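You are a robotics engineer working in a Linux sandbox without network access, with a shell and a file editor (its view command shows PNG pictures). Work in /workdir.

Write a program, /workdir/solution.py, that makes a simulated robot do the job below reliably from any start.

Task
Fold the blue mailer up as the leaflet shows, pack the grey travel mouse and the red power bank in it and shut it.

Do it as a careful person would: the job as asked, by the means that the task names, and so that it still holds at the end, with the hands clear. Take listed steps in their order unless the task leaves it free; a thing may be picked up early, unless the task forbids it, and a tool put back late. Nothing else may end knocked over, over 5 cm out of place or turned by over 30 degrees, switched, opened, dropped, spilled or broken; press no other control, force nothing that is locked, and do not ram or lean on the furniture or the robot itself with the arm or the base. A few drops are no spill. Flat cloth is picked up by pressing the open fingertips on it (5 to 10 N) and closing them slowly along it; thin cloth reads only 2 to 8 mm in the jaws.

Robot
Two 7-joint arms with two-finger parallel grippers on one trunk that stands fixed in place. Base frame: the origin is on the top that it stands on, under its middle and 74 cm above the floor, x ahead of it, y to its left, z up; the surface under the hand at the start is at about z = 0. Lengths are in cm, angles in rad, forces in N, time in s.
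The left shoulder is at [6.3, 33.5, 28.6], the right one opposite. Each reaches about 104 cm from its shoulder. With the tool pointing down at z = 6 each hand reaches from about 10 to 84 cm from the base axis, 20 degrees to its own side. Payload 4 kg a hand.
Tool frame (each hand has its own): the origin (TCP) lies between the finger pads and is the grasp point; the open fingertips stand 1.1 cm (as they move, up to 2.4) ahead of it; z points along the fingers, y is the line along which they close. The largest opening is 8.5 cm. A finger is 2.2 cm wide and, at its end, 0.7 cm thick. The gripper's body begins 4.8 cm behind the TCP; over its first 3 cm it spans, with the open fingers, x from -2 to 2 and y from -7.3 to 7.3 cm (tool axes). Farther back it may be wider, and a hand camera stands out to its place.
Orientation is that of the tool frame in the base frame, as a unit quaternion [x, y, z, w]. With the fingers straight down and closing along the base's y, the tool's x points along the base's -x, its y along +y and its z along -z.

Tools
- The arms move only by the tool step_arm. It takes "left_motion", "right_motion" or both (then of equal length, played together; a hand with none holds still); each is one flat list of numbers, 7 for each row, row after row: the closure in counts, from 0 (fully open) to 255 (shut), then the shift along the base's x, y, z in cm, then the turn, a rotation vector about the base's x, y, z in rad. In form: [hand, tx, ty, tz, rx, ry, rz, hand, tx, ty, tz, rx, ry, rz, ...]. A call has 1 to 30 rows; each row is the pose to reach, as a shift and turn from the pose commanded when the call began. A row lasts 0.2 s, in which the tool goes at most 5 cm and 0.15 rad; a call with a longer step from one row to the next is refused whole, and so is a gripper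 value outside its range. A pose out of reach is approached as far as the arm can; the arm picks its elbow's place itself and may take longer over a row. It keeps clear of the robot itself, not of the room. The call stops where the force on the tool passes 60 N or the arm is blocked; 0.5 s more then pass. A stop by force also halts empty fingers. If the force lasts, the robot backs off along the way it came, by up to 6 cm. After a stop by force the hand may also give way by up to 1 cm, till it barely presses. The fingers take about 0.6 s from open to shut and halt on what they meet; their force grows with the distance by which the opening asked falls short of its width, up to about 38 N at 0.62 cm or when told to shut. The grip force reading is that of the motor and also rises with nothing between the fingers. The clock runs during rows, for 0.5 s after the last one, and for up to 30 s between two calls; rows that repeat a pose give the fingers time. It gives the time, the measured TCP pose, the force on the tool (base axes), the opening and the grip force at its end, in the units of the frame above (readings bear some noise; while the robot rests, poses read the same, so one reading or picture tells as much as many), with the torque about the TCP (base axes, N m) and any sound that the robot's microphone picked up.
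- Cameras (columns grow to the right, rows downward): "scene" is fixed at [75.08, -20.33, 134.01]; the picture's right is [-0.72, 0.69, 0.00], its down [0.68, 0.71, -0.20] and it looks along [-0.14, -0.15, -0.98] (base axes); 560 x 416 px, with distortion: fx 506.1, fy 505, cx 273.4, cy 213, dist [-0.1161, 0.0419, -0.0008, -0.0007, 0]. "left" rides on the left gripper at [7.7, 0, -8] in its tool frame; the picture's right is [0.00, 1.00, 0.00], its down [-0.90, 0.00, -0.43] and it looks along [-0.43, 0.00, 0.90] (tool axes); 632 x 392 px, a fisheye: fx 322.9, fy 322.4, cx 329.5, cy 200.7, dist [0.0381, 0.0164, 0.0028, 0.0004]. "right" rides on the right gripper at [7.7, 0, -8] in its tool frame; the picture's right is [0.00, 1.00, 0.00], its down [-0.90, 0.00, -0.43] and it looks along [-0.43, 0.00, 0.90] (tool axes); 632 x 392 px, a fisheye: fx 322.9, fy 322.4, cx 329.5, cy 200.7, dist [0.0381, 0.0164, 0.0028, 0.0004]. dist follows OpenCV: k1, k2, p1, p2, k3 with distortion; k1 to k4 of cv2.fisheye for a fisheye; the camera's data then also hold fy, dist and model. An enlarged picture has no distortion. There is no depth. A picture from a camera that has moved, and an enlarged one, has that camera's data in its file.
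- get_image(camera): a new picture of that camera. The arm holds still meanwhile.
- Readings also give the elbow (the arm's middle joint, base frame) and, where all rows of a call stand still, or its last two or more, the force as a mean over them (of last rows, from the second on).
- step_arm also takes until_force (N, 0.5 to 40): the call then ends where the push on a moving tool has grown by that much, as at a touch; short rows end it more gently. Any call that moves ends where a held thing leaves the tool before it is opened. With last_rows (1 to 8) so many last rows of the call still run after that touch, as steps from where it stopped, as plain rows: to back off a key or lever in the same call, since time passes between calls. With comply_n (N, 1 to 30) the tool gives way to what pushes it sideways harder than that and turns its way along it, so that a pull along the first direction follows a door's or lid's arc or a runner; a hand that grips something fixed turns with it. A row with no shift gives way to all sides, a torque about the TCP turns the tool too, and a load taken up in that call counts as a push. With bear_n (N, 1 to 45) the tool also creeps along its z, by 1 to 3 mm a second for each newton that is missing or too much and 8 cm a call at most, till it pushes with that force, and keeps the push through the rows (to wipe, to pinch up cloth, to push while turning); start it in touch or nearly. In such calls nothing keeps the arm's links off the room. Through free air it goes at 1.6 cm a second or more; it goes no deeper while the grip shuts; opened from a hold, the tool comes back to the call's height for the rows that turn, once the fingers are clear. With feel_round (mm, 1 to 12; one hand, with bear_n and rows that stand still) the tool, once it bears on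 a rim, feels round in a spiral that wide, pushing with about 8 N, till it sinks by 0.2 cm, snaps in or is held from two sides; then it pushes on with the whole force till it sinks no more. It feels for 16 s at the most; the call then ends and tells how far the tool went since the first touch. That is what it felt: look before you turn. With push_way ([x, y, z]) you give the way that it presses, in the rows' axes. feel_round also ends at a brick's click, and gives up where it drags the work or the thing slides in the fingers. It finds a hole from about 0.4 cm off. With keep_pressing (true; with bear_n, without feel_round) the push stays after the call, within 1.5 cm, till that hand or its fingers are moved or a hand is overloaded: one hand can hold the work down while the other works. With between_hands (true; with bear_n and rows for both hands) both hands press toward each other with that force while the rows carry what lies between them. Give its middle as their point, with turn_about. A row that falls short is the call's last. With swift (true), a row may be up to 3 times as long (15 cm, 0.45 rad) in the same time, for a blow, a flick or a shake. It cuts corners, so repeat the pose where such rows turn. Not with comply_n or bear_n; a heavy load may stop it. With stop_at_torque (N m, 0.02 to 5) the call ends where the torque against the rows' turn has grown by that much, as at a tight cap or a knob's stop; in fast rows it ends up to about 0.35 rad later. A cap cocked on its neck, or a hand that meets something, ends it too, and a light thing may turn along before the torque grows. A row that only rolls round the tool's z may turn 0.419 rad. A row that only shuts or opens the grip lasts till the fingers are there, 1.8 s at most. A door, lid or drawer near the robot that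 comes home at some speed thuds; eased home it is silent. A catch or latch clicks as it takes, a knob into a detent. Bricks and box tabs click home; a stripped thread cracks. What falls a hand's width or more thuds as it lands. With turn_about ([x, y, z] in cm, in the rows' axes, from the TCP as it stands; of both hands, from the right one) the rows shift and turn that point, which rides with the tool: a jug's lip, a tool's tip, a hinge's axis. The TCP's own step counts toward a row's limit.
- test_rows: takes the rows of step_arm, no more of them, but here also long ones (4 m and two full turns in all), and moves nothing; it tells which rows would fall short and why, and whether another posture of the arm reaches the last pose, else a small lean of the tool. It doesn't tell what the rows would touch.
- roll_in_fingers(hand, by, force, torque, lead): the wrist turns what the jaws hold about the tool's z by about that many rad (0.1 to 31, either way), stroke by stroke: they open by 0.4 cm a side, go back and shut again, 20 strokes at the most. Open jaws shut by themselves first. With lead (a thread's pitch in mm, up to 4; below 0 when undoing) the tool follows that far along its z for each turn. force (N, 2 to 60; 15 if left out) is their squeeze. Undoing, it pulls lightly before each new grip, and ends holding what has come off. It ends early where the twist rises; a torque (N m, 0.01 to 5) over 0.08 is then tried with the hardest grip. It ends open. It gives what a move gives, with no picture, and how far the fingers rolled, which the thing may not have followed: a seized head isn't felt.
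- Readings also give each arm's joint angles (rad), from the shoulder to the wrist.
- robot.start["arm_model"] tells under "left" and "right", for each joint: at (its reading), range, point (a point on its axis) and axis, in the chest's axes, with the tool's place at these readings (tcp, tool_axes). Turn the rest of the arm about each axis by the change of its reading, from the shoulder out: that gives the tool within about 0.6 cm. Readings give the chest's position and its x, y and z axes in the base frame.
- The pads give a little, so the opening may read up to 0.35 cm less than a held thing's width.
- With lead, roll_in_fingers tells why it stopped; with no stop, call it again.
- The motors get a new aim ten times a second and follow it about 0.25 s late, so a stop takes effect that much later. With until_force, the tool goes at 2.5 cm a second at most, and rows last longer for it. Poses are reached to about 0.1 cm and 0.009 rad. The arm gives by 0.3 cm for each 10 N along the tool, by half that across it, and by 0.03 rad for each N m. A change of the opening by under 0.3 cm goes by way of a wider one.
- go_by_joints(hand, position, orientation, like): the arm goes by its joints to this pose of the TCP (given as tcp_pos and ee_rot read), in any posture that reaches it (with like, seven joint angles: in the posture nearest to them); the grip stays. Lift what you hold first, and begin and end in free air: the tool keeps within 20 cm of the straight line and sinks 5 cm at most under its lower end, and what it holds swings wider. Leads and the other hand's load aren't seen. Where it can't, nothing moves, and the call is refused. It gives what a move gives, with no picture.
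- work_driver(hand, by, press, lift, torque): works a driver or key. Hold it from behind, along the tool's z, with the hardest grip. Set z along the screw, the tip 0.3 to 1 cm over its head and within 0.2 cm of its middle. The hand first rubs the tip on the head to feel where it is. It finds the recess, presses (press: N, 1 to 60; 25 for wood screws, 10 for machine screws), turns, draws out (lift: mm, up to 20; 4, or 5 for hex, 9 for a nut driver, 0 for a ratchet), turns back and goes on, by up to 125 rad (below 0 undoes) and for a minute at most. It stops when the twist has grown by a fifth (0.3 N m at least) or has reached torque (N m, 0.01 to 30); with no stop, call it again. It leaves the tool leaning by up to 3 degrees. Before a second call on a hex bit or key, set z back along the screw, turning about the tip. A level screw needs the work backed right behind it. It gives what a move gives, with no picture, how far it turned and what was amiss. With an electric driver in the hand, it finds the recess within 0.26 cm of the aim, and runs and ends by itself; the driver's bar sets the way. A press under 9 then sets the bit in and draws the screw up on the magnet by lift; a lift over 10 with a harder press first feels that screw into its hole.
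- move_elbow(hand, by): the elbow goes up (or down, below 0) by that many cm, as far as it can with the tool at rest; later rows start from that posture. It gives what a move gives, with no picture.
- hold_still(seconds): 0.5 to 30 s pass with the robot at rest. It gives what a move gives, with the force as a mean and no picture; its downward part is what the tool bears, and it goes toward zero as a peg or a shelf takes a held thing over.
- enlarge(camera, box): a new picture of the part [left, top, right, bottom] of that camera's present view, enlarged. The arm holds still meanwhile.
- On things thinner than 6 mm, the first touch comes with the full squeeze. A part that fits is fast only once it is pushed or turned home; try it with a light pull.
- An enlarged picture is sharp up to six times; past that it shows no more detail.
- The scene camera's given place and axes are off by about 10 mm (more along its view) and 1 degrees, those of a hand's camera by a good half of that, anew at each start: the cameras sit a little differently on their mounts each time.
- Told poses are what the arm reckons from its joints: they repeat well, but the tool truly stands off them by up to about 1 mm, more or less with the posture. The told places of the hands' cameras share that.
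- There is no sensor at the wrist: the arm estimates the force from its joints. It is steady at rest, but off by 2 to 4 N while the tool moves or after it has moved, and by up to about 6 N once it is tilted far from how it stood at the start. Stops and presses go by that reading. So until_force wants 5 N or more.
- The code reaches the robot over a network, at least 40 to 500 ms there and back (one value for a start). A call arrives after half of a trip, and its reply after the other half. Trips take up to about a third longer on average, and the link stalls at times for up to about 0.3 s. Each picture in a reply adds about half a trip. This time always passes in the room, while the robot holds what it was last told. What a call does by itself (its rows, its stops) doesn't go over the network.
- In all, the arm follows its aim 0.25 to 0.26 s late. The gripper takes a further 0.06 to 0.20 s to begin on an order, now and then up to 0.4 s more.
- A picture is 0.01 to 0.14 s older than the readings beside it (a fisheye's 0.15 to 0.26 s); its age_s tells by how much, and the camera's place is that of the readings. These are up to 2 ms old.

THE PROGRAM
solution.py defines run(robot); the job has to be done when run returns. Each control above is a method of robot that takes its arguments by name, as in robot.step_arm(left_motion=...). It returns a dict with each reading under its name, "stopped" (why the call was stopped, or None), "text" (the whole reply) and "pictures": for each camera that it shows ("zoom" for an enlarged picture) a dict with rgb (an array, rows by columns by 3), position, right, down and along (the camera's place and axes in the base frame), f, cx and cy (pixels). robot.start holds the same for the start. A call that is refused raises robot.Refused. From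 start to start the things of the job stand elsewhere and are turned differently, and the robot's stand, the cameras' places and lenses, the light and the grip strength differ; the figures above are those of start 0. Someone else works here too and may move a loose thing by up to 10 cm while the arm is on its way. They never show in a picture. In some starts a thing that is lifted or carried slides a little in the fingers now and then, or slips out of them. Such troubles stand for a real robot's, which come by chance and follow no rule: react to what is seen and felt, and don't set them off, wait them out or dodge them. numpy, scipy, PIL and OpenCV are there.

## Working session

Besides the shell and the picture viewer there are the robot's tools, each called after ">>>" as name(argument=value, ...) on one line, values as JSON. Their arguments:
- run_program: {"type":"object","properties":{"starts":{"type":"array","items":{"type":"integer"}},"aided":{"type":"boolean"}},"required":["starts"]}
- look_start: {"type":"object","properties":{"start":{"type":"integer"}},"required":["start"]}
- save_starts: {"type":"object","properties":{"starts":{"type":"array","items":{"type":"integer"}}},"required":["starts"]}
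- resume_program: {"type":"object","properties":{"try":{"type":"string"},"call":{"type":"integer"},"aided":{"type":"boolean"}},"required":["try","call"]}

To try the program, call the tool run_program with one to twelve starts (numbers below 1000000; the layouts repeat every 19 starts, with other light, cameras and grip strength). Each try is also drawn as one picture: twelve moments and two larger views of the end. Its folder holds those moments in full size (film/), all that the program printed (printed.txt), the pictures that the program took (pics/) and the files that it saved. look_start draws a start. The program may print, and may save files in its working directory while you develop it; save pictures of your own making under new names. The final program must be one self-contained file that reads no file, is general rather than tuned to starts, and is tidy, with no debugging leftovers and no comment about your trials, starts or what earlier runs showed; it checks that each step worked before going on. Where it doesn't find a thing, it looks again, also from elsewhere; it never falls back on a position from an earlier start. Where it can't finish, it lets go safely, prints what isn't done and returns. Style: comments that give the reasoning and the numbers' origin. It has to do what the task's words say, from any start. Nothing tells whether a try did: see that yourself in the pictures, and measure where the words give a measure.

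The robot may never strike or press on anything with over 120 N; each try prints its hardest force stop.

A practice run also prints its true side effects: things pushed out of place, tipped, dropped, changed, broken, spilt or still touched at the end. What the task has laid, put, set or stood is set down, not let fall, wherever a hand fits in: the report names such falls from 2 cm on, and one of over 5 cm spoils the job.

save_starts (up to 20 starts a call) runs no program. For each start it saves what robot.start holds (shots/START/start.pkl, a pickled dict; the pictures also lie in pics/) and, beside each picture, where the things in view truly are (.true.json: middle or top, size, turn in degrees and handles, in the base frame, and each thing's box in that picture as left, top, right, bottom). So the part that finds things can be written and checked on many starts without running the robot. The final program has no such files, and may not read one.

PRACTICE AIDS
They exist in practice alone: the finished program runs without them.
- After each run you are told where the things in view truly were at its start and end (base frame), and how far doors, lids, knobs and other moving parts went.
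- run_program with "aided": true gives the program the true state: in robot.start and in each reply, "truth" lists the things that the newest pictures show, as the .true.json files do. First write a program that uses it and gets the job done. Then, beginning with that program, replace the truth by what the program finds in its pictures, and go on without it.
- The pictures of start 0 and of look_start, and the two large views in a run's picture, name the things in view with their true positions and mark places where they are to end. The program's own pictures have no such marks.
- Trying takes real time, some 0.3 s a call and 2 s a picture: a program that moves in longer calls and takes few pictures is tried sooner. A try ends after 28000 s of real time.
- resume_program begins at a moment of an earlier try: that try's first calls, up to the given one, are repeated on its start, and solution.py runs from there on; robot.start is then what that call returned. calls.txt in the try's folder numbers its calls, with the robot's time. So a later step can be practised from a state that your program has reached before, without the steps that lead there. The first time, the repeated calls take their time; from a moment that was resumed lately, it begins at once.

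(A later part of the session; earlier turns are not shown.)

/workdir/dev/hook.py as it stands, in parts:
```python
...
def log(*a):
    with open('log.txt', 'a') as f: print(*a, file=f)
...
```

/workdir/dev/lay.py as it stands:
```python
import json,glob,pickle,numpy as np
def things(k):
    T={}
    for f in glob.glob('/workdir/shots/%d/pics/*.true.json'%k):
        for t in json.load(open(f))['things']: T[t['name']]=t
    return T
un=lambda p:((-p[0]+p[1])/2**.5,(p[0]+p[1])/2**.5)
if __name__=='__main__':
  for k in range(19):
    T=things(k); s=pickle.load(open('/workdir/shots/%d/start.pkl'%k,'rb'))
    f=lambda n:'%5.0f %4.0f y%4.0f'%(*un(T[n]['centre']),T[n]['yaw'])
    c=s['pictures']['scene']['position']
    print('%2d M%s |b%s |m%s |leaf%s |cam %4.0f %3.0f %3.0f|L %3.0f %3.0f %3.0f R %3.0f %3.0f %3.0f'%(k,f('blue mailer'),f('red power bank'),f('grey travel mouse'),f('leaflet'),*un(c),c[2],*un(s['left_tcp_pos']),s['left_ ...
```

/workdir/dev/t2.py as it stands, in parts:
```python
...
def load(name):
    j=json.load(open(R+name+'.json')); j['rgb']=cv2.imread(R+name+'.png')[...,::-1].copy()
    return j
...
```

```bash
cd /workdir/runs; for k in 21 25 27; do echo == $k; grep "^STEP\|^LOOK\|^FIND\|>>" 059_start$k/log.txt | cut -c1-260 | head -48; done
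```

```text
== 21
STEP call 0 t0 elbow 0: finding the mailer
FIND 9 grey travel mouse 2.6s 57.8,-68.3 y17 true 57.6,-68.4,1.1 y-164 t0
FIND 9 red power bank 1.8s 30.2,-32.7 y73 true 29.9,-32.5,0.9 y252 t0
STEP call 9 t17 elbow -15: sliding the mailer to the table's edge
LOOK 17 [[160, 160], [165, 165], [145, 143]] 0.2s err -0.06,0.10 y-0.0 
STEP call 17 t35 elbow -15: folding the front wall
    >> right hand out of reach, approached as far as the arm can: row 1
LOOK 33 [[157, 154], [160, 146], [149, 136]] 0.2s err -0.04,0.10 y0.1 rfe -0/-31 lfe 0/-32
STEP call 33 t65 elbow -13: folding the back wall
    >> stopped in row 3 (left hand): the held thing left the tool; the commanded pose is now the measured one
LOOK 54 [[174, 167], [212, 177], [174, 153]] 1.2s err -0.23,-0.08 y0.2 rfe 20/-23 lfe 20/-23
STEP call 54 t119 elbow -12: turning the mailer to the arms
LOOK 64 [[187, 186], [177, 152], [179, 156]] 0.3s err -0.31,-0.11 y-0.2 rfe 22/-23 lfe 20/-24
STEP call 64 t141 elbow -9: folding the ears at the right hand
LOOK 77 [[195, 191], [168, 136], [188, 155]] 0.4s err -0.29,-0.02 y0.4 rfe 23/-23 lbe 87/82
STEP call 77 t176 elbow -14: folding the ears at the left hand
    >> stopped in row 3 (right hand): the held thing left the tool; the commanded pose is now the measured one
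LOOK 91 [[208, 203], [177, 150], [176, 154]] 0.4s err -0.30,-0.06 y0.3 lbe 87/82 lfe 95/84
STEP call 91 t214 elbow -12: raising the outer wall at the left hand
LOOK 104 [[208, 202], [165, 150], [184, 159]] 0.3s err -0.27,-0.09 y0.6 rbe 90/84 lbe 86/82 lfe 96/84
STEP call 104 t243 elbow -9: raising the outer wall at the right hand
LOOK 117 [[199, 191], [173, 159], [178, 151]] 0.5s err -0.19,-0.05 y0.7 rbe 89/84 lbe 88/82 lfe 97/84
STEP call 117 t272 elbow -17: rolling the inner wall at the right hand
LOOK 126 [[143, 128], [21, 16], [166, 145]] 0.4s err -0.22,0.21 y0.7 row 13/24 lbe 89/82 lfe 97/84
    >> heard: click, click
LOOK 142 [[210, 204], [188, 176], [177, 136]] 1.0s err -0.38,0.01 y-0.2 fw 102/91 rbe 90/83 lbe 83/90 lfe 97/90 low 96/90 lwt 80/84 liw 100/95
STEP call 142 t320 elbow -14: rolling the inner wall at the left hand
    >> left hand out of reach, approached as far as the arm can: row 1 (row 1: the arm would meet the other arm; short by 1.1 cm and 0.0 rad)
LOOK 158 [[185, 151], [163, 106], [186, 133]] 1.0s err -0.31,1.35 y0.5 bw 90/85 rwt 48/74 riw 64/105
STEP call 158 t357 elbow -7: pressing the wall at the left hand home
    >> heard: click, click
LOOK 168 [[191, 167], [175, 125], [168, 117]] 1.2s err -0.31,1.08 y-0.2 bw 90/84 rfe 85/90
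STEP call 168 t373 elbow -7: creasing the tuck flap
LOOK 178 [[195, 132], [185, 125], [183, 85]] 0.9s err -0.35,0.18 y-0.1 bw 90/84 l -6/1 tf 128/56
STEP call 178 t405 elbow -7: creasing the lid wing at the left hand
LOOK 189 [[186, 135], [181, 126], [170, 121]] 0.8s err -0.29,0.08 y-0.1 tf 139/56
STEP call 189 t436 elbow -7: creasing the lid wing at the right hand
LOOK 200 [[179, 115], [174, 123], [169, 108]] 0.8s err -0.36,-0.00 y0.3 tf 141/56
STEP call 200 t467 elbow -22: packing the grey travel mouse
FIND 203 grey travel mouse 0.2s 58.2,-67.8 y9 true 57.6,-68.4,1.1 y-164 t0
FIND 207 grey travel mouse 0.1s 57.7,-68.8 y17 true 57.6,-68.4,1.1 y-164 t0
STEP call 211 t490 elbow -8: packing the grey travel mouse
FIND 214 grey travel mouse 0.2s 57.6,-55.8 y7 true 57.3,-56.0,1.1 y-164 t0
FIND 218 grey travel mouse 0.1s 57.4,-56.2 y15 true 57.3,-56.0,1.1 y-164 t0
LOOK 231 [[183, 118], [173, 125], [166, 103]] 0.6s err -0.33,0.04 y0.3 tf 149/56
STEP call 231 t529 elbow -12: packing the grey travel mouse
FIND 234 grey travel mouse 0.1s 46.4,-28.1 y97 true 46.4,-28.1,1.4 y100 t0
STEP call 234 t529 elbow 0: packing the red power bank
== 25
STEP call 0 t0 elbow 0: finding the mailer
FIND 9 grey travel mouse 1.8s 59.7,-65.5 y5 true 59.9,-65.7,1.1 y-171 t0
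FIND 9 red power bank 1.9s 29.1,-33.1 y54 true 28.8,-33.2,0.9 y234 t0
STEP call 9 t14 elbow -19: sliding the mailer to the table's edge
LOOK 17 [[183, 177], [163, 163], [144, 144]] 0.2s err -0.06,0.23 y-0.0 
STEP call 17 t36 elbow -17: folding the front wall
    >> right hand out of reach, approached as far as the arm can: row 1
LOOK 32 [[182, 167], [153, 141], [149, 136]] 0.3s err -0.02,0.23 y-0.0 rfe -0/-14 lfe 0/-14
STEP call 32 t65 elbow -12: folding the back wall
    >> stopped in row 3 (left hand): the held thing left the tool; the commanded pose is now the measured one
LOOK 54 [[188, 172], [179, 160], [186, 145]] 1.2s err -0.17,0.08 y-0.2 rfe 10/-11 lfe 0/-13
STEP call 54 t124 elbow -13: turning the mailer to the arms
LOOK 63 [[213, 212], [207, 148], [212, 185]] 0.3s err -0.22,-0.07 y-0.6 fw 95/74 rfe 3/-11 lfe 0/-13
STEP call 63 t143 elbow -10: folding the ears at the right hand
    >> stopped in row 3 (left hand): the held thing left the tool; the commanded pose is now the measured one
LOOK 77 [[209, 198], [169, 136], [187, 154]] 1.1s err -0.23,-0.07 y-0.1 rfe 0/-11 lfe 83/69
STEP call 77 t179 elbow -15: folding the ears at the left hand
    >> stopped in row 3 (right hand): the held thing left the tool; the commanded pose is now the measured one
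LOOK 91 [[207, 202], [180, 155], [176, 149]] 0.4s err -0.23,-0.04 y-0.0 lfe 83/69
STEP call 91 t218 elbow -12: raising the outer wall at the left hand
LOOK 104 [[206, 200], [168, 154], [185, 155]] 0.4s err -0.24,0.05 y-0.1 rbe 90/86 lfe 83/69
STEP call 104 t246 elbow -9: raising the outer wall at the right hand
LOOK 117 [[199, 191], [171, 159], [175, 139]] 0.6s err -0.25,0.02 y-0.3 rbe 90/86 lbe 88/83 lfe 83/69
STEP call 117 t276 elbow -16: rolling the inner wall at the right hand
LOOK 126 [[124, 121], [18, 14], [165, 156]] 0.7s err -0.18,0.18 y-0.1 rbe 98/89 row 38/31 lbe 88/83 lfe 83/69 low 1/41
LOOK 144 [[210, 206], [196, 148], [198, 163]] 0.6s err -0.20,-0.05 y-0.2 fw 95/89 bw 74/92 rbe 96/82 lbe 88/83 lfe 83/64
STEP call 144 t331 elbow -14: raising the outer wall at the right hand
LOOK 157 [[209, 204], [187, 162], [184, 159]] 0.5s err -0.19,-0.09 y0.2 fw 101/75 rbe 88/82 lfe 83/63 lwt 5/31 liw 26/-1
STEP call 157 t361 elbow -14: raising the outer wall at the right hand
LOOK 165 [[201, 192], [183, 171], [180, 149]] 0.9s err -0.20,0.02 y-0.3 rbe 87/82 rfe 94/83 lfe 83/63 lwt 5/31 liw 23/-1
STEP call 165 t380 elbow -17: raising the outer wall at the right hand
== 27
STEP call 0 t0 elbow 0: finding the mailer
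FIND 9 grey travel mouse 1.6s 58.9,-66.1 y12 true 58.8,-66.5,1.1 y12 t0
FIND 9 red power bank 1.6s 24.7,-39.5 y154 true 24.3,-39.2,0.9 y157 t0
STEP call 9 t13 elbow -18: sliding the mailer to the table's edge
LOOK 17 [[171, 171], [163, 160], [147, 146]] 0.2s err 0.12,0.32 y-0.0 
STEP call 17 t32 elbow -17: folding the front wall
    >> right hand out of reach, approached as far as the arm can: row 1
LOOK 32 [[162, 148], [154, 141], [152, 141]] 0.2s err 0.02,0.30 y0.1 rfe -0/-17 lfe 0/-17
STEP call 32 t59 elbow -13: folding the back wall
    >> stopped in row 3 (left hand): the held thing left the tool; the commanded pose is now the measured one
LOOK 54 [[147, 134], [185, 158], [179, 150]] 0.2s err -0.27,0.13 y-0.3 rfe -0/-13 lfe 0/-15
STEP call 54 t115 elbow -12: turning the mailer to the arms
LOOK 63 [[277, 277], [178, 144], [174, 149]] 0.2s err -0.25,0.13 y-0.1 rfe 0/-13 lfe 0/-15
STEP call 63 t132 elbow -9: folding the ears at the right hand
LOOK 76 [[214, 197], [166, 142], [191, 159]] 0.3s err -0.23,0.11 y0.2 rfe 1/-13 lfe 84/79
STEP call 76 t165 elbow -13: folding the ears at the left hand
    >> stopped in row 3 (right hand): the held thing left the tool; the commanded pose is now the measured one
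LOOK 90 [[206, 189], [173, 153], [175, 155]] 0.4s err -0.36,0.09 y0.2 lfe 84/79
STEP call 90 t199 elbow -12: raising the outer wall at the left hand
LOOK 103 [[219, 204], [165, 152], [184, 162]] 0.5s err -0.31,0.18 y0.6 lfe 84/79
STEP call 103 t228 elbow -9: raising the outer wall at the right hand
LOOK 116 [[230, 216], [172, 160], [171, 148]] 0.4s err -0.29,0.08 y0.6 lbe 92/84 lfe 85/79
STEP call 116 t255 elbow -17: rolling the inner wall at the right hand
LOOK 125 [[136, 127], [24, 14], [155, 147]] 0.7s err -0.34,0.27 y0.6 lbe 92/84 lfe 85/79 low 36/41
    >> heard: click, click
LOOK 144 [[216, 210], [183, 117], [177, 145]] 1.6s err -0.23,0.25 y0.6 fw 96/90 rbe 88/75 rfe 83/67 row 3/11
STEP call 144 t308 elbow -14: raising the outer wall at the left hand
LOOK 157 [[194, 188], [195, 152], [169, 143]] 0.2s err -0.31,0.29 y-0.6 rbe 83/75 rfe 83/66 row 12/3 rwt 3/25
STEP call 157 t338 elbow -8: raising the outer wall at the left hand
LOOK 170 [[195, 185], [199, 157], [164, 140]] 0.2s err -0.31,0.24 y0.3 rbe 83/75 rfe 83/67 row 15/8 rwt 3/23 riw 3/-1
STEP call 170 t366 elbow -8: raising the outer wall at the left hand
```

```bash
cd /workdir/runs; for k in 20 21 22 23 24 25 26 27 30 32 34; do echo == $k; grep -A12 "folding the front wall" 059_start$k/log.txt | grep "overbend\|fold_front:1[0-3]" | cut -c1-150; done; sed -n '/STEP call 63/,/STEP call 77/p' 059_start25/log.txt | cut -c1-200;  sed -n '/STEP call 116/,/STEP call 144/p' 059_start27/log.txt | cut -c1-200
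```

```text
== 20
  24 overbend:9 fw=137 rfe=-4 lfe=-4 |L 4.9,-3.1,3.9 F4,-6,3 g0.0 s42 r58
  25 overbend:9 fw=145 rfe=-20 lfe=-20 |L 4.9,-2.7,3.4 F8,-13,9 g0.0 s41 r58
  26 overbend:9 fw=148 rfe=-28 lfe=-28 |L 4.9,-2.6,3.2 F8,-12,10 g0.0 s42 r57
  27 fold_front:11 fw=81 rfe=-11 lfe=-11 |L 5.1,-12.4,3.6 F3,2,-0 g0.0 s43 r52
  28 fold_front:13  |R 3.0,3.5,11.8 F-2,-2,0 g8.5 s2 r32 |L 8.0,-13.9,13.9 F4,0,-3 g0.0 s30 r60
== 21
  24 overbend:9 rfe=-6 fw=139 lfe=-6 |L 4.8,-3.2,3.8 F1,-7,6 g0.0 s30 r53
  25 overbend:9 rfe=-16 fw=143 lfe=-16 |L 4.8,-2.9,3.5 F3,-9,9 g0.0 s29 r53
  26 overbend:9 rfe=-23 fw=146 lfe=-23 |L 4.8,-2.8,3.4 F4,-9,12 g0.0 s29 r53
  27 overbend:9 rfe=-52 fw=154 lfe=-52 |L 4.6,-2.2,2.8 F2,-13,15 g0.0 s30 r53
  28 fold_front:11 rfe=-31 fw=85 lfe=-32 |L 5.1,-12.0,3.2 F-3,1,1 g0.0 s55 r48
  29 fold_front:13  |R 3.1,3.5,11.9 F1,-1,1 g8.5 s-3 r36 |L 8.1,-14.1,13.8 F-3,1,3 g0.0 s36 r49
== 22
  24 overbend:9 fw=138 rfe=-6 lfe=-6 |L 4.9,-3.2,3.9 F4,-7,7 g0.0 s30 r59
  25 overbend:9 fw=143 rfe=-16 lfe=-16 |L 4.9,-2.9,3.6 F6,-9,11 g0.0 s28 r59
  26 overbend:9 fw=146 rfe=-24 lfe=-24 |L 4.9,-2.7,3.4 F6,-10,12 g0.0 s26 r58
  27 overbend:9 rfe=-29 lfe=-29 |L 4.9,-2.7,3.3 F8,-11,14 g0.0 s26 r58
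  28 fold_front:11 fw=83 rfe=-11 lfe=-11 |L 5.1,-13.0,4.0 F2,0,2 g0.0 s21 r59
  29 fold_front:13  |R 3.1,3.6,12.0 F-0,1,-1 g8.5 s2 r31 |L 8.0,-14.0,14.0 F2,1,2 g0.0 s13 r60
== 23
  24 overbend:9 rfe=-11 fw=141 lfe=-11 |L 4.9,-3.0,3.7 F2,-7,5 g0.0 s48 r55
  25 overbend:9 rfe=-21 fw=145 lfe=-21 |L 4.9,-2.8,3.5 F2,-8,7 g0.0 s50 r54
  26 overbend:9 rfe=-46 fw=152 lfe=-46 |L 4.8,-2.4,3.0 F5,-14,12 g0.0 s51 r53
  27 fold_front:11 rfe=-30 fw=85 lfe=-30 |L 5.2,-11.8,3.3 F0,3,-2 g0.0 s24 r58
  28 fold_front:13  |R 3.0,3.5,11.9 F-1,-3,1 g8.5 s2 r31 |L 8.0,-14.0,14.0 F0,1,-1 g0.0 s15 r59
== 24
  24 overbend:9 fw=138 rfe=-6 lfe=-6 |L 4.9,-3.2,3.9 F2,-10,5 g0.0 s43 r57
  25 overbend:9 fw=143 rfe=-16 lfe=-16 |L 4.9,-3.0,3.6 F7,-11,9 g0.0 s44 r57
  26 overbend:9 fw=146 rfe=-25 lfe=-25 |L 4.9,-2.8,3.4 F8,-10,12 g0.0 s45 r56
  27 overbend:9 fw=158 rfe=-65 lfe=-65 |L 4.8,-2.3,2.6 F3,-15,15 g0.0 s46 r55
  28 fold_front:11 fw=86 rfe=-31 lfe=-33 |L 5.2,-11.9,3.2 F-0,-1,1 g0.0 s33 r55
  29 fold_front:13  |R 3.1,3.5,11.9 F0,1,-2 g8.5 s2 r30 |L 8.0,-14.0,14.0 F-2,-1,-2 g0.0 s22 r60
== 25
  24 overbend:9 rfe=-6 fw=138 lfe=-6 |L 4.9,-3.2,3.9 F5,-7,5 g0.0 s18 r58
  25 overbend:9 rfe=-24 fw=146 lfe=-24 |L 4.9,-2.8,3.3 F7,-14,10 g0.0 s19 r58
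  26 overbend:9 rfe=-32 lfe=-32 |L 4.9,-2.7,3.2 F8,-15,10 g0.0 s19 r58
  27 fold_front:11 rfe=-14 fw=82 lfe=-14 |L 5.1,-12.1,3.6 F3,0,-0 g0.0 s15 r59
  28 fold_front:13  |R 3.0,3.5,12.0 F-0,-1,-2 g8.5 s1 r31 |L 8.0,-14.1,14.0 F2,-0,-0 g0.0 s8 r60
== 26
  25 overbend:9 rfe=-6 fw=138 lfe=-6 |L 4.9,-3.2,3.8 F4,-8,4 g0.0 s40 r57
  26 overbend:9 rfe=-16 fw=143 lfe=-16 |L 4.8,-3.0,3.6 F5,-10,9 g0.0 s40 r57
  27 overbend:9 rfe=-24 fw=146 lfe=-24 |L 4.8,-2.8,3.4 F6,-11,10 g0.0 s40 r57
  28 overbend:9 rfe=-55 fw=155 lfe=-55 |L 4.8,-2.4,2.7 F5,-16,14 g0.0 s40 r57
  29 fold_front:11 rfe=-32 fw=87 lfe=-33 |L 5.2,-11.9,3.2 F-0,-1,-0 g0.0 s56 r46
  30 fold_front:13  |R 3.0,3.5,11.8 F-2,0,-0 g8.5 s1 r31 |L 8.0,-14.0,14.0 F1,-0,-2 g0.0 s39 r58
== 27
  24 overbend:9 fw=139 rfe=-7 lfe=-7 M-0.0,-0.3,0.2 y+0 t0 |L 4.9,-3.2,3.9 F5,-8,2 g0.0 s7 r56
  25 overbend:9 fw=146 rfe=-25 lfe=-25 M-0.0,-0.3,0.2 y+0 t0 |L 4.9,-2.8,3.4 F7,-15,8 g0.0 s6 r56
  26 overbend:9 fw=149 rfe=-35 lfe=-35 M-0.0,-0.3,0.2 y+0 t0 |L 4.9,-2.7,3.2 F6,-14,8 g0.0 s6 r56
  27 fold_front:11 fw=82 rfe=-17 lfe=-17 M-0.1,-0.3,0.2 y+0 t0 |L 5.1,-12.1,3.6 F3,-0,-3 g0.0 s7 r62
  28 fold_front:13  M-0.0,-0.3,0.2 y+0 t0 |R 3.0,3.5,11.9 F0,1,2 g8.5 s0 r31 |L 8.1,-14.0,13.9 F1,1,-4 g0.0 s2 r56
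== 30
  24 overbend:9 fw=138 rfe=-6 lfe=-6 |L 4.9,-3.2,3.8 F2,-5,8 g0.0 s34 r52
  25 overbend:9 fw=145 rfe=-22 lfe=-22 |L 4.7,-2.7,3.4 F5,-12,11 g0.0 s35 r52
  26 overbend:9 fw=148 rfe=-31 lfe=-31 |L 4.7,-2.6,3.2 F4,-11,12 g0.0 s35 r53
  27 fold_front:11 fw=82 rfe=-13 lfe=-13 |L 5.1,-12.3,3.6 F-1,2,1 g0.0 s56 r48
  28 fold_front:13  |R 3.1,3.5,11.9 F-1,-0,0 g8.5 s-1 r33 |L 8.1,-14.0,14.0 F-2,2,1 g0.0 s38 r50
== 32
  24 overbend:9 rfe=-6 fw=138 lfe=-6 |L 4.9,-3.2,3.9 F2,-8,5 g0.0 s51 r54
  25 overbend:9 rfe=-16 fw=143 lfe=-16 |L 4.9,-2.9,3.6 F6,-10,8 g0.0 s53 r53
  26 overbend:9 rfe=-25 fw=146 lfe=-25 |L 4.9,-2.8,3.4 F7,-12,12 g0.0 s54 r52
  27 overbend:9 rfe=-31 lfe=-31 |L 4.9,-2.7,3.2 F8,-11,13 g0.0 s54 r52
  28 fold_front:11 rfe=-12 fw=82 lfe=-12 |L 5.0,-13.0,4.0 F1,-0,-0 g0.0 s25 r59
  29 fold_front:13  |R 3.0,3.6,11.9 F-1,-0,-1 g8.5 s2 r31 |L 8.1,-14.0,14.0 F1,-0,-1 g0.0 s16 r58
== 34
  24 overbend:9 rfe=-6 fw=138 lfe=-6 |L 4.8,-3.1,3.9 F5,-10,8 g0.0 s37 r54
  25 overbend:9 rfe=-16 fw=143 lfe=-16 |L 4.8,-2.9,3.6 F7,-13,12 g0.0 s37 r54
  26 overbend:9 rfe=-25 fw=146 lfe=-25 |L 4.8,-2.7,3.4 F8,-14,14 g0.0 s37 r54
  27 fold_front:11 rfe=-9 fw=80 lfe=-9 |L 5.0,-12.9,4.1 F2,-2,4 g0.0 s55 r49
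  28 fold_front:13  |R 3.1,3.5,11.9 F1,-0,-0 g8.5 s-3 r34 |L 7.9,-14.1,14.0 F2,-2,2 g0.0 s37 r52
STEP call 63 t143 elbow -10: folding the ears at the right hand
  64 fold_ears:5  |L 3.9,-0.5,3.7 F1,1,1 g4.0 s20 r57 |R -22.0,0.0,13.0 F-1,-1,1 g0.0 s7 r24
  65 fold_ears:6  |L 3.9,-0.6,0.7 F5,4,14 g4.1 s21 r56
  66 fold_ears:15  |R -13.5,11.0,2.0 F-1,-0,0 g0.0 s6 r36
  67 fold_ears:16 bw=63 lbe=162 |R -6.2,4.7,2.8 F-2,-3,1 g0.0 s2 r36
  68 fold_ears:17 lbe=83 |R -22.0,0.0,9.0 F-0,0,1 g0.0 s7 r28
  69 fold_ears:15 lfe=-18 M0.3,-0.0,0.2 y+2 t0 |R -14.4,-8.8,2.4 F-14,-3,7 g0.0 s4 r36
  70 fold_ears:16 fw=65 lfe=136 M0.6,-0.3,0.2 y+4 t0 |R -6.3,-3.5,1.9 F-1,1,-0 g0.0 s2 r48
  71 fold_ears:17 lfe=69 M0.6,-0.3,0.2 y+4 t0 |R -22.1,-0.0,9.0 F0,-1,1 g0.0 s7 r28
    >> stopped in row 3 (left hand): the held thing left the tool; the commanded pose is now the measured one
  73 fold_ears:19  M0.6,-0.2,0.2 y+4 t0 |L 12.1,-0.3,13.7 F1,0,1 g4.0 s20 r49
  74 settle:2  M0.6,-0.2,0.2 y+4 t0 |L 19.0,-2.8,21.8 F2,1,0 g4.0 s8 r47 |R -19.0,-3.0,22.0 F0,-1,-0 g4.1 s7 r29
LOOK 77 [[209, 198], [169, 136], [187, 154]] 1.1s err -0.23,-0.07 y-0.1 rfe 0/-11 lfe 83/69
STEP call 77 t179 elbow -15: folding the ears at the left hand
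STEP call 116 t255 elbow -17: rolling the inner wall at the right hand
  117 press_ears:12  M0.3,-0.1,0.2 y-1 t0 |L 9.8,0.0,7.0 F2,1,-1 g7.0 s20 r55
  118 press_ears:13 bw=72 fw=78 M0.3,-0.1,0.2 y-1 t0 |L 9.7,-0.1,6.0 F1,-0,4 g7.2 s20 r57
  119 press_ears:14 bw=90 fw=90 row=22 M0.3,-0.1,0.2 y-1 t0 |L 9.8,-0.2,4.7 F1,0,9 g1.9 s25 r48
  120 press_ears:16 row=5 M0.3,-0.1,0.2 y-1 t0 |L 9.8,-0.0,4.3 F5,2,17 g2.0 s25 r48
  121 ease:2 row=18 M0.3,-0.1,0.2 y-1 t0 |L 9.8,0.1,4.2 F3,-3,13 g3.0 s27 r44
  122 ease:2 fw=92 row=0 M0.3,-0.1,0.2 y-1 t0 |L 9.7,0.7,4.1 F2,-2,21 g3.5 s29 r39
LOOK 125 [[136, 127], [24, 14], [155, 147]] 0.7s err -0.34,0.27 y0.6 lbe 92/84 lfe 85/79 low 36/41
  126 roll_wall:19 low=36 M0.3,-0.3,0.2 y-1 t0 |R -25.9,0.1,1.1 F0,0,2 g0.0 s10 r27
  127 roll_wall:20 lbe=89 low=83 lfe=89 M0.3,-0.3,0.2 y-1 t0 |R -10.8,0.1,8.2 F-2,-0,2 g0.0 s2 r24
  128 roll_wall:28 low=90 lwt=13 liw=10 M0.3,-0.3,0.2 y-1 t0 |R -9.4,0.1,7.4 F-2,-2,4 g3.1 s3 r30
  129 roll_wall:28 lwt=69 rwt=1 liw=20 M0.3,-0.3,0.2 y-1 t0 |R -8.1,0.1,5.2 F-1,0,6 g4.8 s7 r41
  130 roll_wall:28 lwt=98 row=11 liw=56 M0.3,-0.3,0.2 y-1 t0 |R -8.4,0.1,2.6 F3,-0,4 g2.7 s15 r29
  131 roll_wall:35 lwt=70 liw=110 M0.1,-0.3,0.2 y-1 t0 |R -9.4,0.1,1.4 F3,1,6 g0.9 s15 r29
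  132 roll_wall:41 lwt=79 liw=101 M0.1,-0.3,0.2 y-1 t0 |R -9.4,-0.1,0.5 F4,4,36 g0.9 s15 r29
  133 roll_wall:44  M0.1,-0.1,0.5 y-1 t2 |R -9.4,0.2,1.2 F5,-2,-3 g1.0 s16 r29
  134 roll_wall:45  M0.1,-0.1,0.6 y-1 t2 |L 9.6,0.1,4.4 F4,1,22 g1.9 s24 r48
    >> heard: click, click
  135 roll_wall:46 rfe=78 |R -9.5,0.1,0.4 F2,10,34 g0.9 s15 r29
  136 leave_wall:2 liw=98 |R -8.4,0.1,7.9 F1,-0,0 g3.0 s17 r31
  137 leave_wall:4  |R -9.5,0.1,6.9 F0,-1,3 g0.0 s16 r31
  138 leave_wall:5  |R -9.5,0.1,6.6 F0,4,23 g0.0 s16 r31
  139 leave_wall:7 l=-2 |R -12.8,-2.8,15.9 F1,0,1 g2.5 s16 r46
  140 roll_wall:49 rfe=67 rbe=75 M-0.1,-0.0,0.2 y-4 t0 |L 10.2,0.4,15.2 F1,1,-2 g1.9 s24 r36
  141 settle:2  M-0.1,-0.0,0.2 y-4 t0 |L 19.0,-3.0,21.9 F1,2,-2 g4.0 s12 r45 |R -18.9,-2.9,21.9 F1,1,2 g4.0 s17 r25
LOOK 144 [[216, 210], [183, 117], [177, 145]] 1.6s err -0.23,0.25 y0.6 fw 96/90 rbe 88/75 rfe 83/67 row 3/11
STEP call 144 t308 elbow -14: raising the outer wall at the left hand
```

```bash
cd /workdir/dev; cat > t9.py <<'E'
import pickle,glob,sys,re
sys.path.insert(0,'.')
from lib import *
for run in sorted(glob.glob('/workdir/runs/05[89]_start*')):
    L=open(run+'/log.txt').read()
    steps=re.findall(r'STEP call (\d+) t\d+ elbow \S+ (.*)',L)
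    out=[]
    for n,w in steps[3:9]:
        try: d=pickle.load(open(run+'/mark_%03d.pkl'%int(n),'rb'))
        except Exception as e: continue
        f=d['job']['fold']; T=d['fold']
        out.append('%s fw %.0f/%.0f bw %.0f/%.0f'%(w[:4]+w[12:15],f['wall',-1],T['wall',-1],f['wall',1],T['wall',1]))
    print(run[-10:],' | '.join(out))
E
python3 t9.py; sed -n 70,161p ../src/a_geom.py
```

```text
058_start0 foldbac fw 81/80 bw -0/0 | turnmai fw 72/71 bw 73/74 | foldear fw 73/72 bw 68/68 | foldear fw 64/63 bw 62/62 | raisout fw 65/64 bw 61/61 | raisout fw 71/70 bw 61/61
058_start1 foldbac fw 87/85 bw 0/0 | foldbac fw 79/78 bw 4/3 | foldbac fw 68/67 bw 5/3 | foldbac fw 56/55 bw 5/2
58_start10 foldbac fw 82/80 bw -0/0 | turnmai fw 73/71 bw 74/76 | foldear fw 73/72 bw 69/70 | foldear fw 66/64 bw 62/63 | raisout fw 63/62 bw 62/63 | raisout fw 71/70 bw 62/63
58_start12 foldbac fw 84/82 bw -0/0 | turnmai fw 74/73 bw 73/74 | foldear fw 75/73 bw 66/67 | foldear fw 66/65 bw 60/61 | raisout fw 63/62 bw 60/60 | raisout fw 71/70 bw 60/60
58_start15 foldbac fw 84/82 bw -0/0 | turnmai fw 75/73 bw 76/78 | foldear fw 75/73 bw 70/72 | foldear fw 67/65 bw 68/69 | raisout fw 66/64 bw 64/66 | raisout fw 71/70 bw 65/66
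058_start3 foldbac fw 82/80 bw -1/0 | turnmai fw 74/72 bw 74/75 | foldear fw 73/72 bw 68/69 | foldear fw 65/64 bw 62/63 | raisout fw 63/62 bw 61/62 | raisout fw 70/69 bw 62/62
058_start5 foldbac fw 82/80 bw -1/0 | turnmai fw 72/71 bw 76/76 | foldear fw 73/71 bw 67/68 | foldear fw 66/64 bw 62/63 | raisout fw 63/61 bw 61/63 | raisout fw 72/70 bw 62/63
058_start8 foldbac fw 86/84 bw -0/0 | foldbac fw 79/77 bw 5/3 | foldbac fw 68/66 bw 5/3 | foldbac fw 55/54 bw 5/2
59_start20 foldbac fw 82/81 bw -0/0 | turnmai fw 73/72 bw 74/75 | foldear fw 73/72 bw 69/69 | foldear fw 65/64 bw 63/63 | raisout fw 63/62 bw 64/64 | raisout fw 71/70 bw 64/64
59_start21 foldbac fw 87/85 bw -0/0 | turnmai fw 78/74 bw 71/72 | foldear fw 76/74 bw 66/66 | foldear fw 76/76 bw 60/61 | raisout fw 64/63 bw 61/62 | raisout fw 71/70 bw 61/61
59_start22 foldbac fw 84/83 bw -0/0 | turnmai fw 78/76 bw 75/75 | foldear fw 91/76 bw 68/68 | foldear fw 69/68 bw 63/63 | raisout fw 68/67 bw 62/63 | raisout fw 71/70 bw 63/63
59_start23 foldbac fw 86/85 bw -1/0 | turnmai fw 78/74 bw 72/74 | foldear fw 77/74 bw 66/67 | foldear fw 77/80 bw 60/61 | raisout fw 77/79 bw 60/61 | raisout fw 76/74 bw 61/62
59_start24 foldbac fw 89/86 bw -0/0 | turnmai fw 78/78 bw 71/72 | foldear fw 77/75 bw 65/65 | foldear fw 78/81 bw 58/59 | raisout fw 78/80 bw 58/59 | raisout fw 77/76 bw 60/60
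59_start25 foldbac fw 83/82 bw -1/0 | turnmai fw 76/74 bw 74/74 | foldear fw 95/74 bw 66/67 | foldear fw 67/65 bw 62/62 | raisout fw 67/65 bw 61/61 | raisout fw 71/70 bw 62/61
59_start26 foldbac fw 89/87 bw -0/0 | turnmai fw 93/76 bw 73/74 | foldear fw 99/76 bw 66/67 | foldear fw 98/81 bw 61/62 | raisout fw 98/80 bw 61/62 | raisout fw 98/76 bw 62/62
59_start27 foldbac fw 82/82 bw -1/0 | turnmai fw 75/73 bw 72/73 | foldear fw 74/73 bw 66/66 | foldear fw 69/68 bw 59/60 | raisout fw 65/64 bw 60/60 | raisout fw 70/69 bw 60/60
59_start30 foldbac fw 83/82 bw -1/0 | turnmai fw 75/74 bw 72/73 | foldear fw 75/74 bw 67/68 | foldear fw 68/67 bw 60/61 | raisout fw 66/64 bw 60/60 | raisout fw 71/70 bw 60/60
59_start32 foldbac fw 83/82 bw 0/0 | turnmai fw 77/75 bw 72/73 | foldear fw 76/75 bw 66/66 | foldear fw 68/67 bw 60/60 | raisout fw 67/66 bw 60/60 | raisout fw 71/70 bw 60/60
59_start34 foldbac fw 81/80 bw -0/0 | turnmai fw 74/72 bw 73/73 | foldear fw 74/72 bw 66/67 | foldear fw 66/65 bw 61/62 | raisout fw 64/63 bw 60/61 | raisout fw 71/70 bw 60/60
    """Tool axes: fingers down, the wrist leaning by `deg` toward the level way `toward`."""
    return pointing(-(unit(toward) * sin(deg) + Z * cos(deg)), camera)


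class Frame:
    """A place on the table with a heading."""

    def __init__(self, origin=(0, 0), yaw=0.0):
        self.origin, self.yaw, self.axes = vec(origin[0], origin[1], 0), yaw, rot(Z, yaw)

    def outward(self, points):
        return np.asarray(points, float) @ self.axes.T + self.origin

    def inward(self, points):
        return (np.asarray(points, float) - self.origin) @ self.axes


# ---------------------------------------------------------------------------- the mailer

CARD = 0.3                  # thickness; the creases lie in the middle of it
WALL_TOP = 6.6              # height of a rolled end wall
END_X, WALL_Y = 9.84, 5.9   # the creases round the floor
TOP_X, INNER_X = 16.15, 16.82   # the double crease over which an end wall is rolled
LID_Y, TUCK_Y = 12.2, 23.67
EAR_X, WING_X = 9.5, 8.7


def lay_out_blank():
    """Each panel's parent, crease (a point and the way it folds) and outline on the flat blank.

    The figures were measured on pictures of the blank, rectified onto the table's plane.
    """
    def mirrored(half):
        return half + [(-x, y) for x, y in reversed(half) if x]

    panels = {
        'floor': (None, None, None, mirrored([(END_X, -WALL_Y), (END_X, WALL_Y)])),
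        ('wall', -1): ('floor', (0, -WALL_Y), -X, mirrored(
            [(0, -11.0), (0.7, -11.3), (1.05, -12.05), (EAR_X, -12.05), (EAR_X, -WALL_Y)])),
        ('wall', 1): ('floor', (0, WALL_Y), X, mirrored([(EAR_X, WALL_Y), (EAR_X, LID_Y)])),
        'lid': (('wall', 1), (0, LID_Y), X, mirrored([(WING_X, LID_Y), (WING_X, TUCK_Y)])),
        'tuck': ('lid', (0, TUCK_Y), X, mirrored(
            [(8.05, TUCK_Y), (8.05, 26.5), (7.85, 27.4), (7.35, 28.15), (6.6, 28.62), (5.75, 28.8)])),
    }
    ear = [(EAR_X, 6.2), (10.3, 6.05), (14.4, 6.05), (14.75, 6.4), (14.75, 10.25), (12.4, 11.6),
           (EAR_X, 11.85)]
    wing = [(WING_X, 12.3), (10.3, 12.8), (11.7, 14.0), (12.8, 15.3), (13.8, 17.1), (13.8, 20.75),
            (WING_X, 22.6)]
    strips = (('outer', END_X, 6.0, TOP_X, 6.0), ('top', TOP_X, 5.55, INNER_X, 5.55),
              ('inner', INNER_X, 5.55, 22.5, 5.25))
    for s in ENDS:
        for e in (1, -1):
            panels['ear', s, e] = (('wall', e), (s * EAR_X, 0), -s * Y, [(s * x, e * y) for x, y in ear])
        panels['wing', s] = ('lid', (s * WING_X, 0), -s * Y, [(s * x, y) for x, y in wing])
        parent = 'floor'
        for name, x0, w0, x1, w1 in strips:
            outline = [(s * x0, -w0), (s * x1, -w1), (s * x1, w1), (s * x0, w0)]
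            panels[name, s] = (parent, (s * x0, 0), -s * Y, outline)
            parent = (name, s)
    return panels


PANELS = lay_out_blank()
CREASES = [name for name in PANELS if name != 'floor']
UPRIGHT = {('wall', -1): 90, ('wall', 1): 90}


def placed(fold):
    """For the crease angles `fold` (0 = flat): each panel's turn and shift from the flat blank."""
    out = {'floor': (np.eye(3), np.zeros(3))}
    for name in CREASES:
        parent, at, axis, _ = PANELS[name]
        turn, shift = out[parent]
        if fold.get(name):
            bend, hinge = rot(axis, fold[name]), vec(*at, CARD / 2)
            turn, shift = turn @ bend, shift + turn @ (hinge - bend @ hinge)
        out[name] = (turn, shift)
    return out


def spot(fold, name, x, y, z=CARD / 2):
    """Where a point of the flat blank is once folded; z = 0 is the card's outer face."""
    turn, shift = placed(fold)[name]
    return turn @ vec(x, y, z) + shift


def swung(pose, point, axis, deg):
    """A pose (fingertip, tool axes, opening) turned about an axis through a point."""
    turn = rot(axis, deg)
    return turn @ (pose[0] - point) + point, turn @ pose[1], pose[2]
```

```bash
cd /workdir/runs; sed -n '/STEP call 234/,$p' 059_start21/log.txt | cut -c1-220 | head -40; cat ../src/b_arm.py; cat ../dev/mock.py | head -60
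```

```text
STEP call 234 t529 elbow 0: packing the red power bank
FIND 237 red power bank 0.1s 30.3,-32.7 y72 true 29.9,-32.5,0.9 y252 t0
  238 lead:1  M0.3,-0.0,0.2 y-0 t0 |R -18.9,-2.9,30.0 F1,-0,2 g6.6 s-0 r17
  240 lead:1  M0.3,-0.0,0.2 y-0 t0 |R -6.5,16.5,9.8 F2,1,2 g6.6 s33 r15
FIND 242 red power bank 0.1s 30.0,-32.4 y73 true 29.9,-32.5,0.9 y252 t0
  243 lead:1  M0.3,-0.0,0.2 y-0 t0 |R -6.1,16.7,3.8 F1,1,0 g6.6 s34 r11
  244 lead:1  M0.3,-0.0,0.2 y-0 t0 |R -6.1,16.7,0.8 F1,2,1 g4.2 s35 r11
    >> right hand out of reach, approached as far as the arm can: row 30 (row 30: joint 5, 7 at its end (1 is at the shoulder); short by 0.7 cm and 0.105 rad)
    >> right hand out of reach, approached as far as the arm can: row 1 (row 1: joint 5, 7 at its end (1 is at the shoulder); short by 0.6 cm and 0.105 rad)
    >> right hand out of reach, approached as far as the arm can: row 1 (row 1: joint 5, 7 at its end (1 is at the shoulder); short by 0.6 cm and 0.105 rad)
    >> right hand out of reach, approached as far as the arm can: row 1 (row 1: joint 5, 7 at its end (1 is at the shoulder); short by 0.6 cm and 0.105 rad)
    >> right hand out of reach, approached as far as the arm can: row 1 (row 1: joint 5, 7 at its end (1 is at the shoulder); short by 0.6 cm and 0.105 rad)
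    >> right hand out of reach, approached as far as the arm can: row 1 (row 1: joint 5, 7 at its end (1 is at the shoulder); short by 0.6 cm and 0.105 rad)
  250 lead:1  M0.3,-0.0,0.2 y-0 t0 |R -20.9,-2.1,2.8 F1,-0,2 g4.2 s4 r-1
  251 let_go:9  M0.3,-0.0,0.2 y-0 t0 |R -19.5,-0.2,18.6 F2,1,1 g6.2 s6 r-0
    >> right hand out of reach, approached as far as the arm can: row 1 (row 1: joint 5, 7 at its end (1 is at the shoulder); short by 0.7 cm and 0.122 rad)
    >> right hand out of reach, approached as far as the arm can: row 1 (row 1: joint 5, 7 at its end (1 is at the shoulder); short by 0.7 cm and 0.122 rad)
    >> right hand out of reach, approached as far as the arm can: row 1 (row 1: joint 5, 7 at its end (1 is at the shoulder); short by 0.7 cm and 0.122 rad)
    >> right hand out of reach, approached as far as the arm can: row 1 (row 1: joint 5, 7 at its end (1 is at the shoulder); short by 0.7 cm and 0.122 rad)
    >> right hand out of reach, approached as far as the arm can: row 1 (row 1: joint 5, 7 at its end (1 is at the shoulder); short by 0.7 cm and 0.122 rad)
    >> right hand out of reach, approached as far as the arm can: row 1 (row 1: joint 5, 7 at its end (1 is at the shoulder); short by 0.6 cm and 0.105 rad)
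  257 settle:2  M0.3,-0.0,0.2 y-0 t0 |L 19.0,-3.0,21.9 F-1,-1,0 g4.0 s18 r44 |R -19.1,-0.4,18.5 F-0,-0,2 g5.3 s5 r-0
  258 let_go:9  M0.3,-0.0,0.2 y-0 t0 |R -17.8,1.5,34.3 F1,1,1 g5.3 s8 r-1
    >> right hand out of reach, approached as far as the arm can: row 1 (row 1: joint 5, 7 at its end (1 is at the shoulder); short by 2.2 cm and 0.14 rad)
    >> right hand out of reach, approached as far as the arm can: row 1 (row 1: joint 5, 7 at its end (1 is at the shoulder); short by 1.9 cm and 0.122 rad)
    >> right hand out of reach, approached as far as the arm can: row 1 (row 1: joint 5, 7 at its end (1 is at the shoulder); short by 1.8 cm and 0.122 rad)
    >> right hand out of reach, approached as far as the arm can: row 1 (row 1: joint 5, 7 at its end (1 is at the shoulder); short by 1.8 cm and 0.122 rad)
    >> right hand out of reach, approached as far as the arm can: row 1 (row 1: joint 5, 7 at its end (1 is at the shoulder); short by 1.1 cm and 0.087 rad)
    >> right hand out of reach, approached as far as the arm can: row 1 (row 1: joint 5, 7 at its end (1 is at the shoulder); short by 1.0 cm and 0.087 rad)
  264 settle:2  M0.3,-0.0,0.2 y-0 t0 |L 19.0,-3.0,22.0 F-1,0,2 g4.0 s17 r44 |R -17.9,0.6,32.2 F3,2,0 g4.8 s-3 r-1
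    >> right hand out of reach, approached as far as the arm can: row 1 (row 1: joint 5, 7 at its end (1 is at the shoulder); short by 1.1 cm and 0.087 rad)
    >> right hand out of reach, approached as far as the arm can: row 1 (row 1: joint 5, 7 at its end (1 is at the shoulder); short by 1.5 cm and 0.105 rad)
    >> right hand out of reach, approached as far as the arm can: row 1 (row 1: joint 5, 7 at its end (1 is at the shoulder); short by 1.5 cm and 0.105 rad)
    >> right hand out of reach, approached as far as the arm can: row 1 (row 1: joint 5, 7 at its end (1 is at the shoulder); short by 1.4 cm and 0.105 rad)
    >> right hand out of reach, approached as far as the arm can: row 1 (row 1: joint 5, 7 at its end (1 is at the shoulder); short by 1.4 cm and 0.105 rad)
    >> right hand out of reach, approached as far as the arm can: row 1 (row 1: joint 5, 7 at its end (1 is at the shoulder); short by 1.4 cm and 0.105 rad)
  270 settle:2  M0.3,-0.0,0.2 y-0 t0 |L 19.0,-3.0,22.0 F-2,-0,0 g4.0 s17 r44 |R -17.7,0.0,31.0 F2,-0,0 g4.4 s-7 r-0
    >> right hand out of reach, approached as far as the arm can: row 1 (row 1: joint 5, 7 at its end (1 is at the shoulder); short by 1.9 cm and 0.122 rad)
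    >> right hand out of reach, approached as far as the arm can: row 1 (row 1: joint 5, 7 at its end (1 is at the shoulder); short by 1.9 cm and 0.122 rad)
    >> right hand out of reach, approached as far as the arm can: row 1 (row 1: joint 5, 7 at its end (1 is at the shoulder); short by 1.8 cm and 0.122 rad)
# ------------------------------------------------------------------------------ the arms

FULL = 8.5      # the gripper's widest opening
WRIST = 31.0    # from the TCP back to the last bending joint, as in the arm's model


def tip_ahead(gap):
    """How far the fingertips stand ahead of the TCP: 1.1 open, 2.4 shut, on 5.7 cm links."""
    return min(2.4, math.sqrt(5.7 ** 2 - (gap / 2 - 0.5) ** 2) - 3.19)


def hand_balls(gap):
    """Balls (x, y, z, radius) in the tool frame that cover the gripper and its camera."""
    tip, side = tip_ahead(gap), gap / 2
    knuckle = vec(0, 4.6 + 1.2 * gap / FULL, -6.2 - 3 * gap / FULL)
    root = vec(0, side + 1.7, tip - 5.0)
    finger = [(0, side + 0.5, tip - back, 1.1) for back in (0.9, 2.2, 3.5)]
    finger += [(*(root + (knuckle - root) * t), 1.6) for t in (0, 0.5, 1)]
    balls = finger + [(x, -y, z, r) for x, y, z, r in finger]
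    balls += [(0, 0, -6.8, 2.6), (7.6, 0, -10.2, 2.6), (5.5, 2, -15, 2.4), (5.5, -2, -15, 2.4),
              (-3.4, 0, -10.2, 2.2)]
    return np.array(balls + [(0, 0, -back, 4.3) for back in np.arange(12.5, WRIST + 2, 3.2)])


def distance(balls, points):
    return (np.linalg.norm(balls[:, None, :3] - points, axis=2) - balls[:, 3:]).min()


class Arm:
    """One arm's kinematics, from the model that the robot tells at the start."""

    def __init__(self, start, hand):
        model, chest = start['arm_model'][hand], vec(*start['chest position'])
        self.at, self.limits = vec(*model['at']), np.array(model['range'])
        self.points = np.array(model['point']) + chest
        self.axes = np.array([unit(axis) for axis in model['axis']])
        self.tcp = vec(*model['tcp']) + chest
        self.tool = Rotation.from_matrix(np.array(model['tool_axes']).T).as_matrix()
        self.shoulder = self.points[1]

    def forward(self, angles):
        """TCP, tool axes, and a point and the axis of each joint."""
        bends = Rotation.from_rotvec(self.axes * (angles - self.at)[:, None]).as_matrix()
        turn, shift, points, axes = np.eye(3), np.zeros(3), [], []
        for point, axis, bend in zip(self.points, self.axes, bends):
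            points.append(turn @ point + shift)
            axes.append(turn @ axis)
            turn, shift = turn @ bend, shift + turn @ (point - bend @ point)
        return turn @ self.tcp + shift, turn @ self.tool, np.array(points), np.array(axes)

    @staticmethod
    def swivel(points):
        """How far (rad) the elbow is swung from straight up, about the shoulder-wrist line."""
        line = unit(points[5] - points[1])
        up, elbow = unit(Z - line * line[2]), points[3] - points[1]
        return math.atan2(elbow @ np.cross(up, line), elbow @ up)

    def room(self, angles):
        """Degrees left to the nearest end of a joint."""
        return math.degrees(np.minimum(angles - self.limits[:, 0], self.limits[:, 1] - angles).min())

    def solve(self, tcp, tool, swivel, angles):
        """The joint angles for a pose that lie nearest to `angles`, or None (damped Newton)."""
        for _ in range(40):
            here, axes_here, points, axes = self.forward(angles)
            swing = self.swivel(points)
            error = np.r_[(tcp - here) / 30, turn_between(axes_here, tool),
                          0.3 * (math.radians(swivel) - swing)]
            if np.abs(error).max() < 2e-3:
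                return angles
            slope = np.zeros((7, 7))
            slope[:3], slope[3:6] = np.cross(axes, here - points).T / 30, axes.T
            for i in range(4):
                moved = points.copy()
                moved[i + 1:] += 1e-4 * np.cross(axes[i], points[i + 1:] - points[i])
                slope[6, i] = 0.3 * (self.swivel(moved) - swing) / 1e-4
            change = slope.T @ np.linalg.solve(slope @ slope.T + 1e-4 * np.eye(7), error)
            angles = angles + change * min(1, 0.4 / np.abs(change).max())
            angles[3] = max(angles[3], 0.05)
        return None

    def posture(self, tcp, tool, swivel):
        """Joint angles for a pose with the elbow up, of the two wrist flips the freer; or None."""
        wrist = tcp - WRIST * tool[:, 2] - self.shoulder
        heading = math.atan2(wrist[1], wrist[0]) * self.axes[0][2]
        for bend in (1.2, -0.6):
            angles = self.solve(tcp, tool, swivel, vec(heading, 0.7, 0, 1.2, 0, bend, 0))
            if angles is not None:
                flipped = angles + vec(0, 0, 0, 0, math.pi, -2 * angles[5], math.pi)
                return max((wrapped(a, 2 * math.pi) for a in (angles, flipped)),
                           key=lambda a: min(self.room(a), 20) - abs(a[4]))
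        return None

    def balls(self, angles, gap):
        """Balls (x, y, z, radius) in the base frame that cover the arm and its hand."""
        tcp, tool, points, _ = self.forward(angles)
        hand = hand_balls(gap)
        hand[:, :3] = hand[:, :3] @ tool.T + tcp
        links = [np.linspace(points[a], points[b], 12) for a, b in ((1, 3), (3, 5))]
        return np.vstack([hand, np.c_[np.vstack(links), np.full(24, 6.0)]])


# kinematic dry run: joint room along every move, for given swivels
from lib import *
VERB=len(sys.argv)<4
class Mock:
    class Refused(Exception): pass
    def __init__(s,start):
        s.start=start; s.arms={h:Arm(start,h) for h in ('left','right')}; s.q={h:vec(*start[h+'_joint angles']) for h in s.arms}
        s.p={h:s.arms[h].forward(s.q[h])[:2] for h in s.arms}; s.g={h:8.5 for h in s.arms}; s.worst={}; s.trace=[]
    def reply(s):
        r={'stopped':None,'text':'heard: click, click'}
        for h in s.arms:
            r.update({h+'_tcp_pos':s.p[h][0],h+'_ee_rot':Rotation.from_matrix(s.p[h][1]).as_quat(),h+'_finger_gap':max(s.g[h],.55),h+'_joint angles':s.q[h],h+'_contact_force':[0,0,0]})
        return r
    def track(s,h):
        a=s.arms[h]; sw=math.degrees(a.swivel(a.forward(s.q[h])[2])); best=None
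        for w in (sw,sw-4,sw+4):
            q=a.solve(*s.p[h],w,s.q[h].copy())
            if q is not None:
                v=min(a.room(q),20)-.02*abs(w)-.01*np.degrees(np.abs(q-s.q[h]).max())
                if best is None or v>best[0]: best=(v,q,w)
        if best is None: room,q,w=-99,s.q[h],sw
        else: _,q,w=best; room=a.room(q)
        s.q[h]=q; s.trace.append((h,q.copy(),s.g[h]))
        if room<s.worst.get(h,(999,))[0]: s.worst[h]=(room,np.degrees(q).round().astype(int).tolist(),round(w),sys._getframe(4).f_lineno if False else s.line)
    def step_arm(s,**k):
        f=sys._getframe(1)
        while f.f_code.co_name in ('call','move','settle'): f=f.f_back
        s.line='%s:%d'%(f.f_code.co_name,f.f_lineno-f.f_code.co_firstlineno)
        for h in s.arms:
            if h+'_motion' in k:
                p,R=s.p[h]; last=np.zeros(7)
                for row in np.reshape(k[h+'_motion'],(-1,7)):
                    assert np.linalg.norm(row[1:4]-last[1:4])<5 and np.linalg.norm(Rotation.from_rotvec(row[4:]).__mul__(Rotation.from_rotvec(last[4:]).inv()).as_rotvec())<.15,s.line
                    last=row; s.p[h]=(p+row[1:4],Rotation.from_rotvec(row[4:]).as_matrix()@R); s.g[h]=8.5*(1-row[0]/255); s.track(h)
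        return s.reply()
    def go_by_joints(s,hand,position,orientation,like):
        if VERB: print('    jump',hand,np.degrees(s.q[hand]).round(),'->',np.degrees(like).round())
        s.p[hand]=(vec(*position),Rotation.from_quat(orientation).as_matrix()); s.q[hand]=vec(*like); return s.reply()
    def move_elbow(s,hand,by): return s.reply()
def dry(k,upto=99):
    st=pickle.load(open('/workdir/shots/%d/start.pkl'%k,'rb')); T=things(k); m=Mock(st); j=Job(m)
    j.place(Frame(T['blue mailer']['centre'],T['blue mailer']['yaw'])); j.table=Frame(vec(1,1,0)*32.2/2**.5,135)
    def look(expected=None,stand_back=True):
        j.fold.update(expected or {})
        if stand_back: j.hands.settle({s:j.vantage(s) for s in ENDS})
    j.look=look
    for s in ENDS: j.hands.travel(s,j.rolled_vantage(s,-55))
    j.move({s:[j.rolled_vantage(s,35)] for s in ENDS})
    what='survey'
    for i in range(upto):
        if VERB or any(w[0]<12 for w in m.worst.values()): print(k,what[:34],*['%s %.0f %s s%d %s'%(h[0],*w) for h,w in m.worst.items() if w[0]<12])
        m.worst={}
        n=j.next_step()
        if not n: break
        what=n[0]; n[1](*n[2])
    return m,j
if __name__=='__main__':
    for k in sys.argv[2:]: dry(int(k),int(sys.argv[1]))
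```

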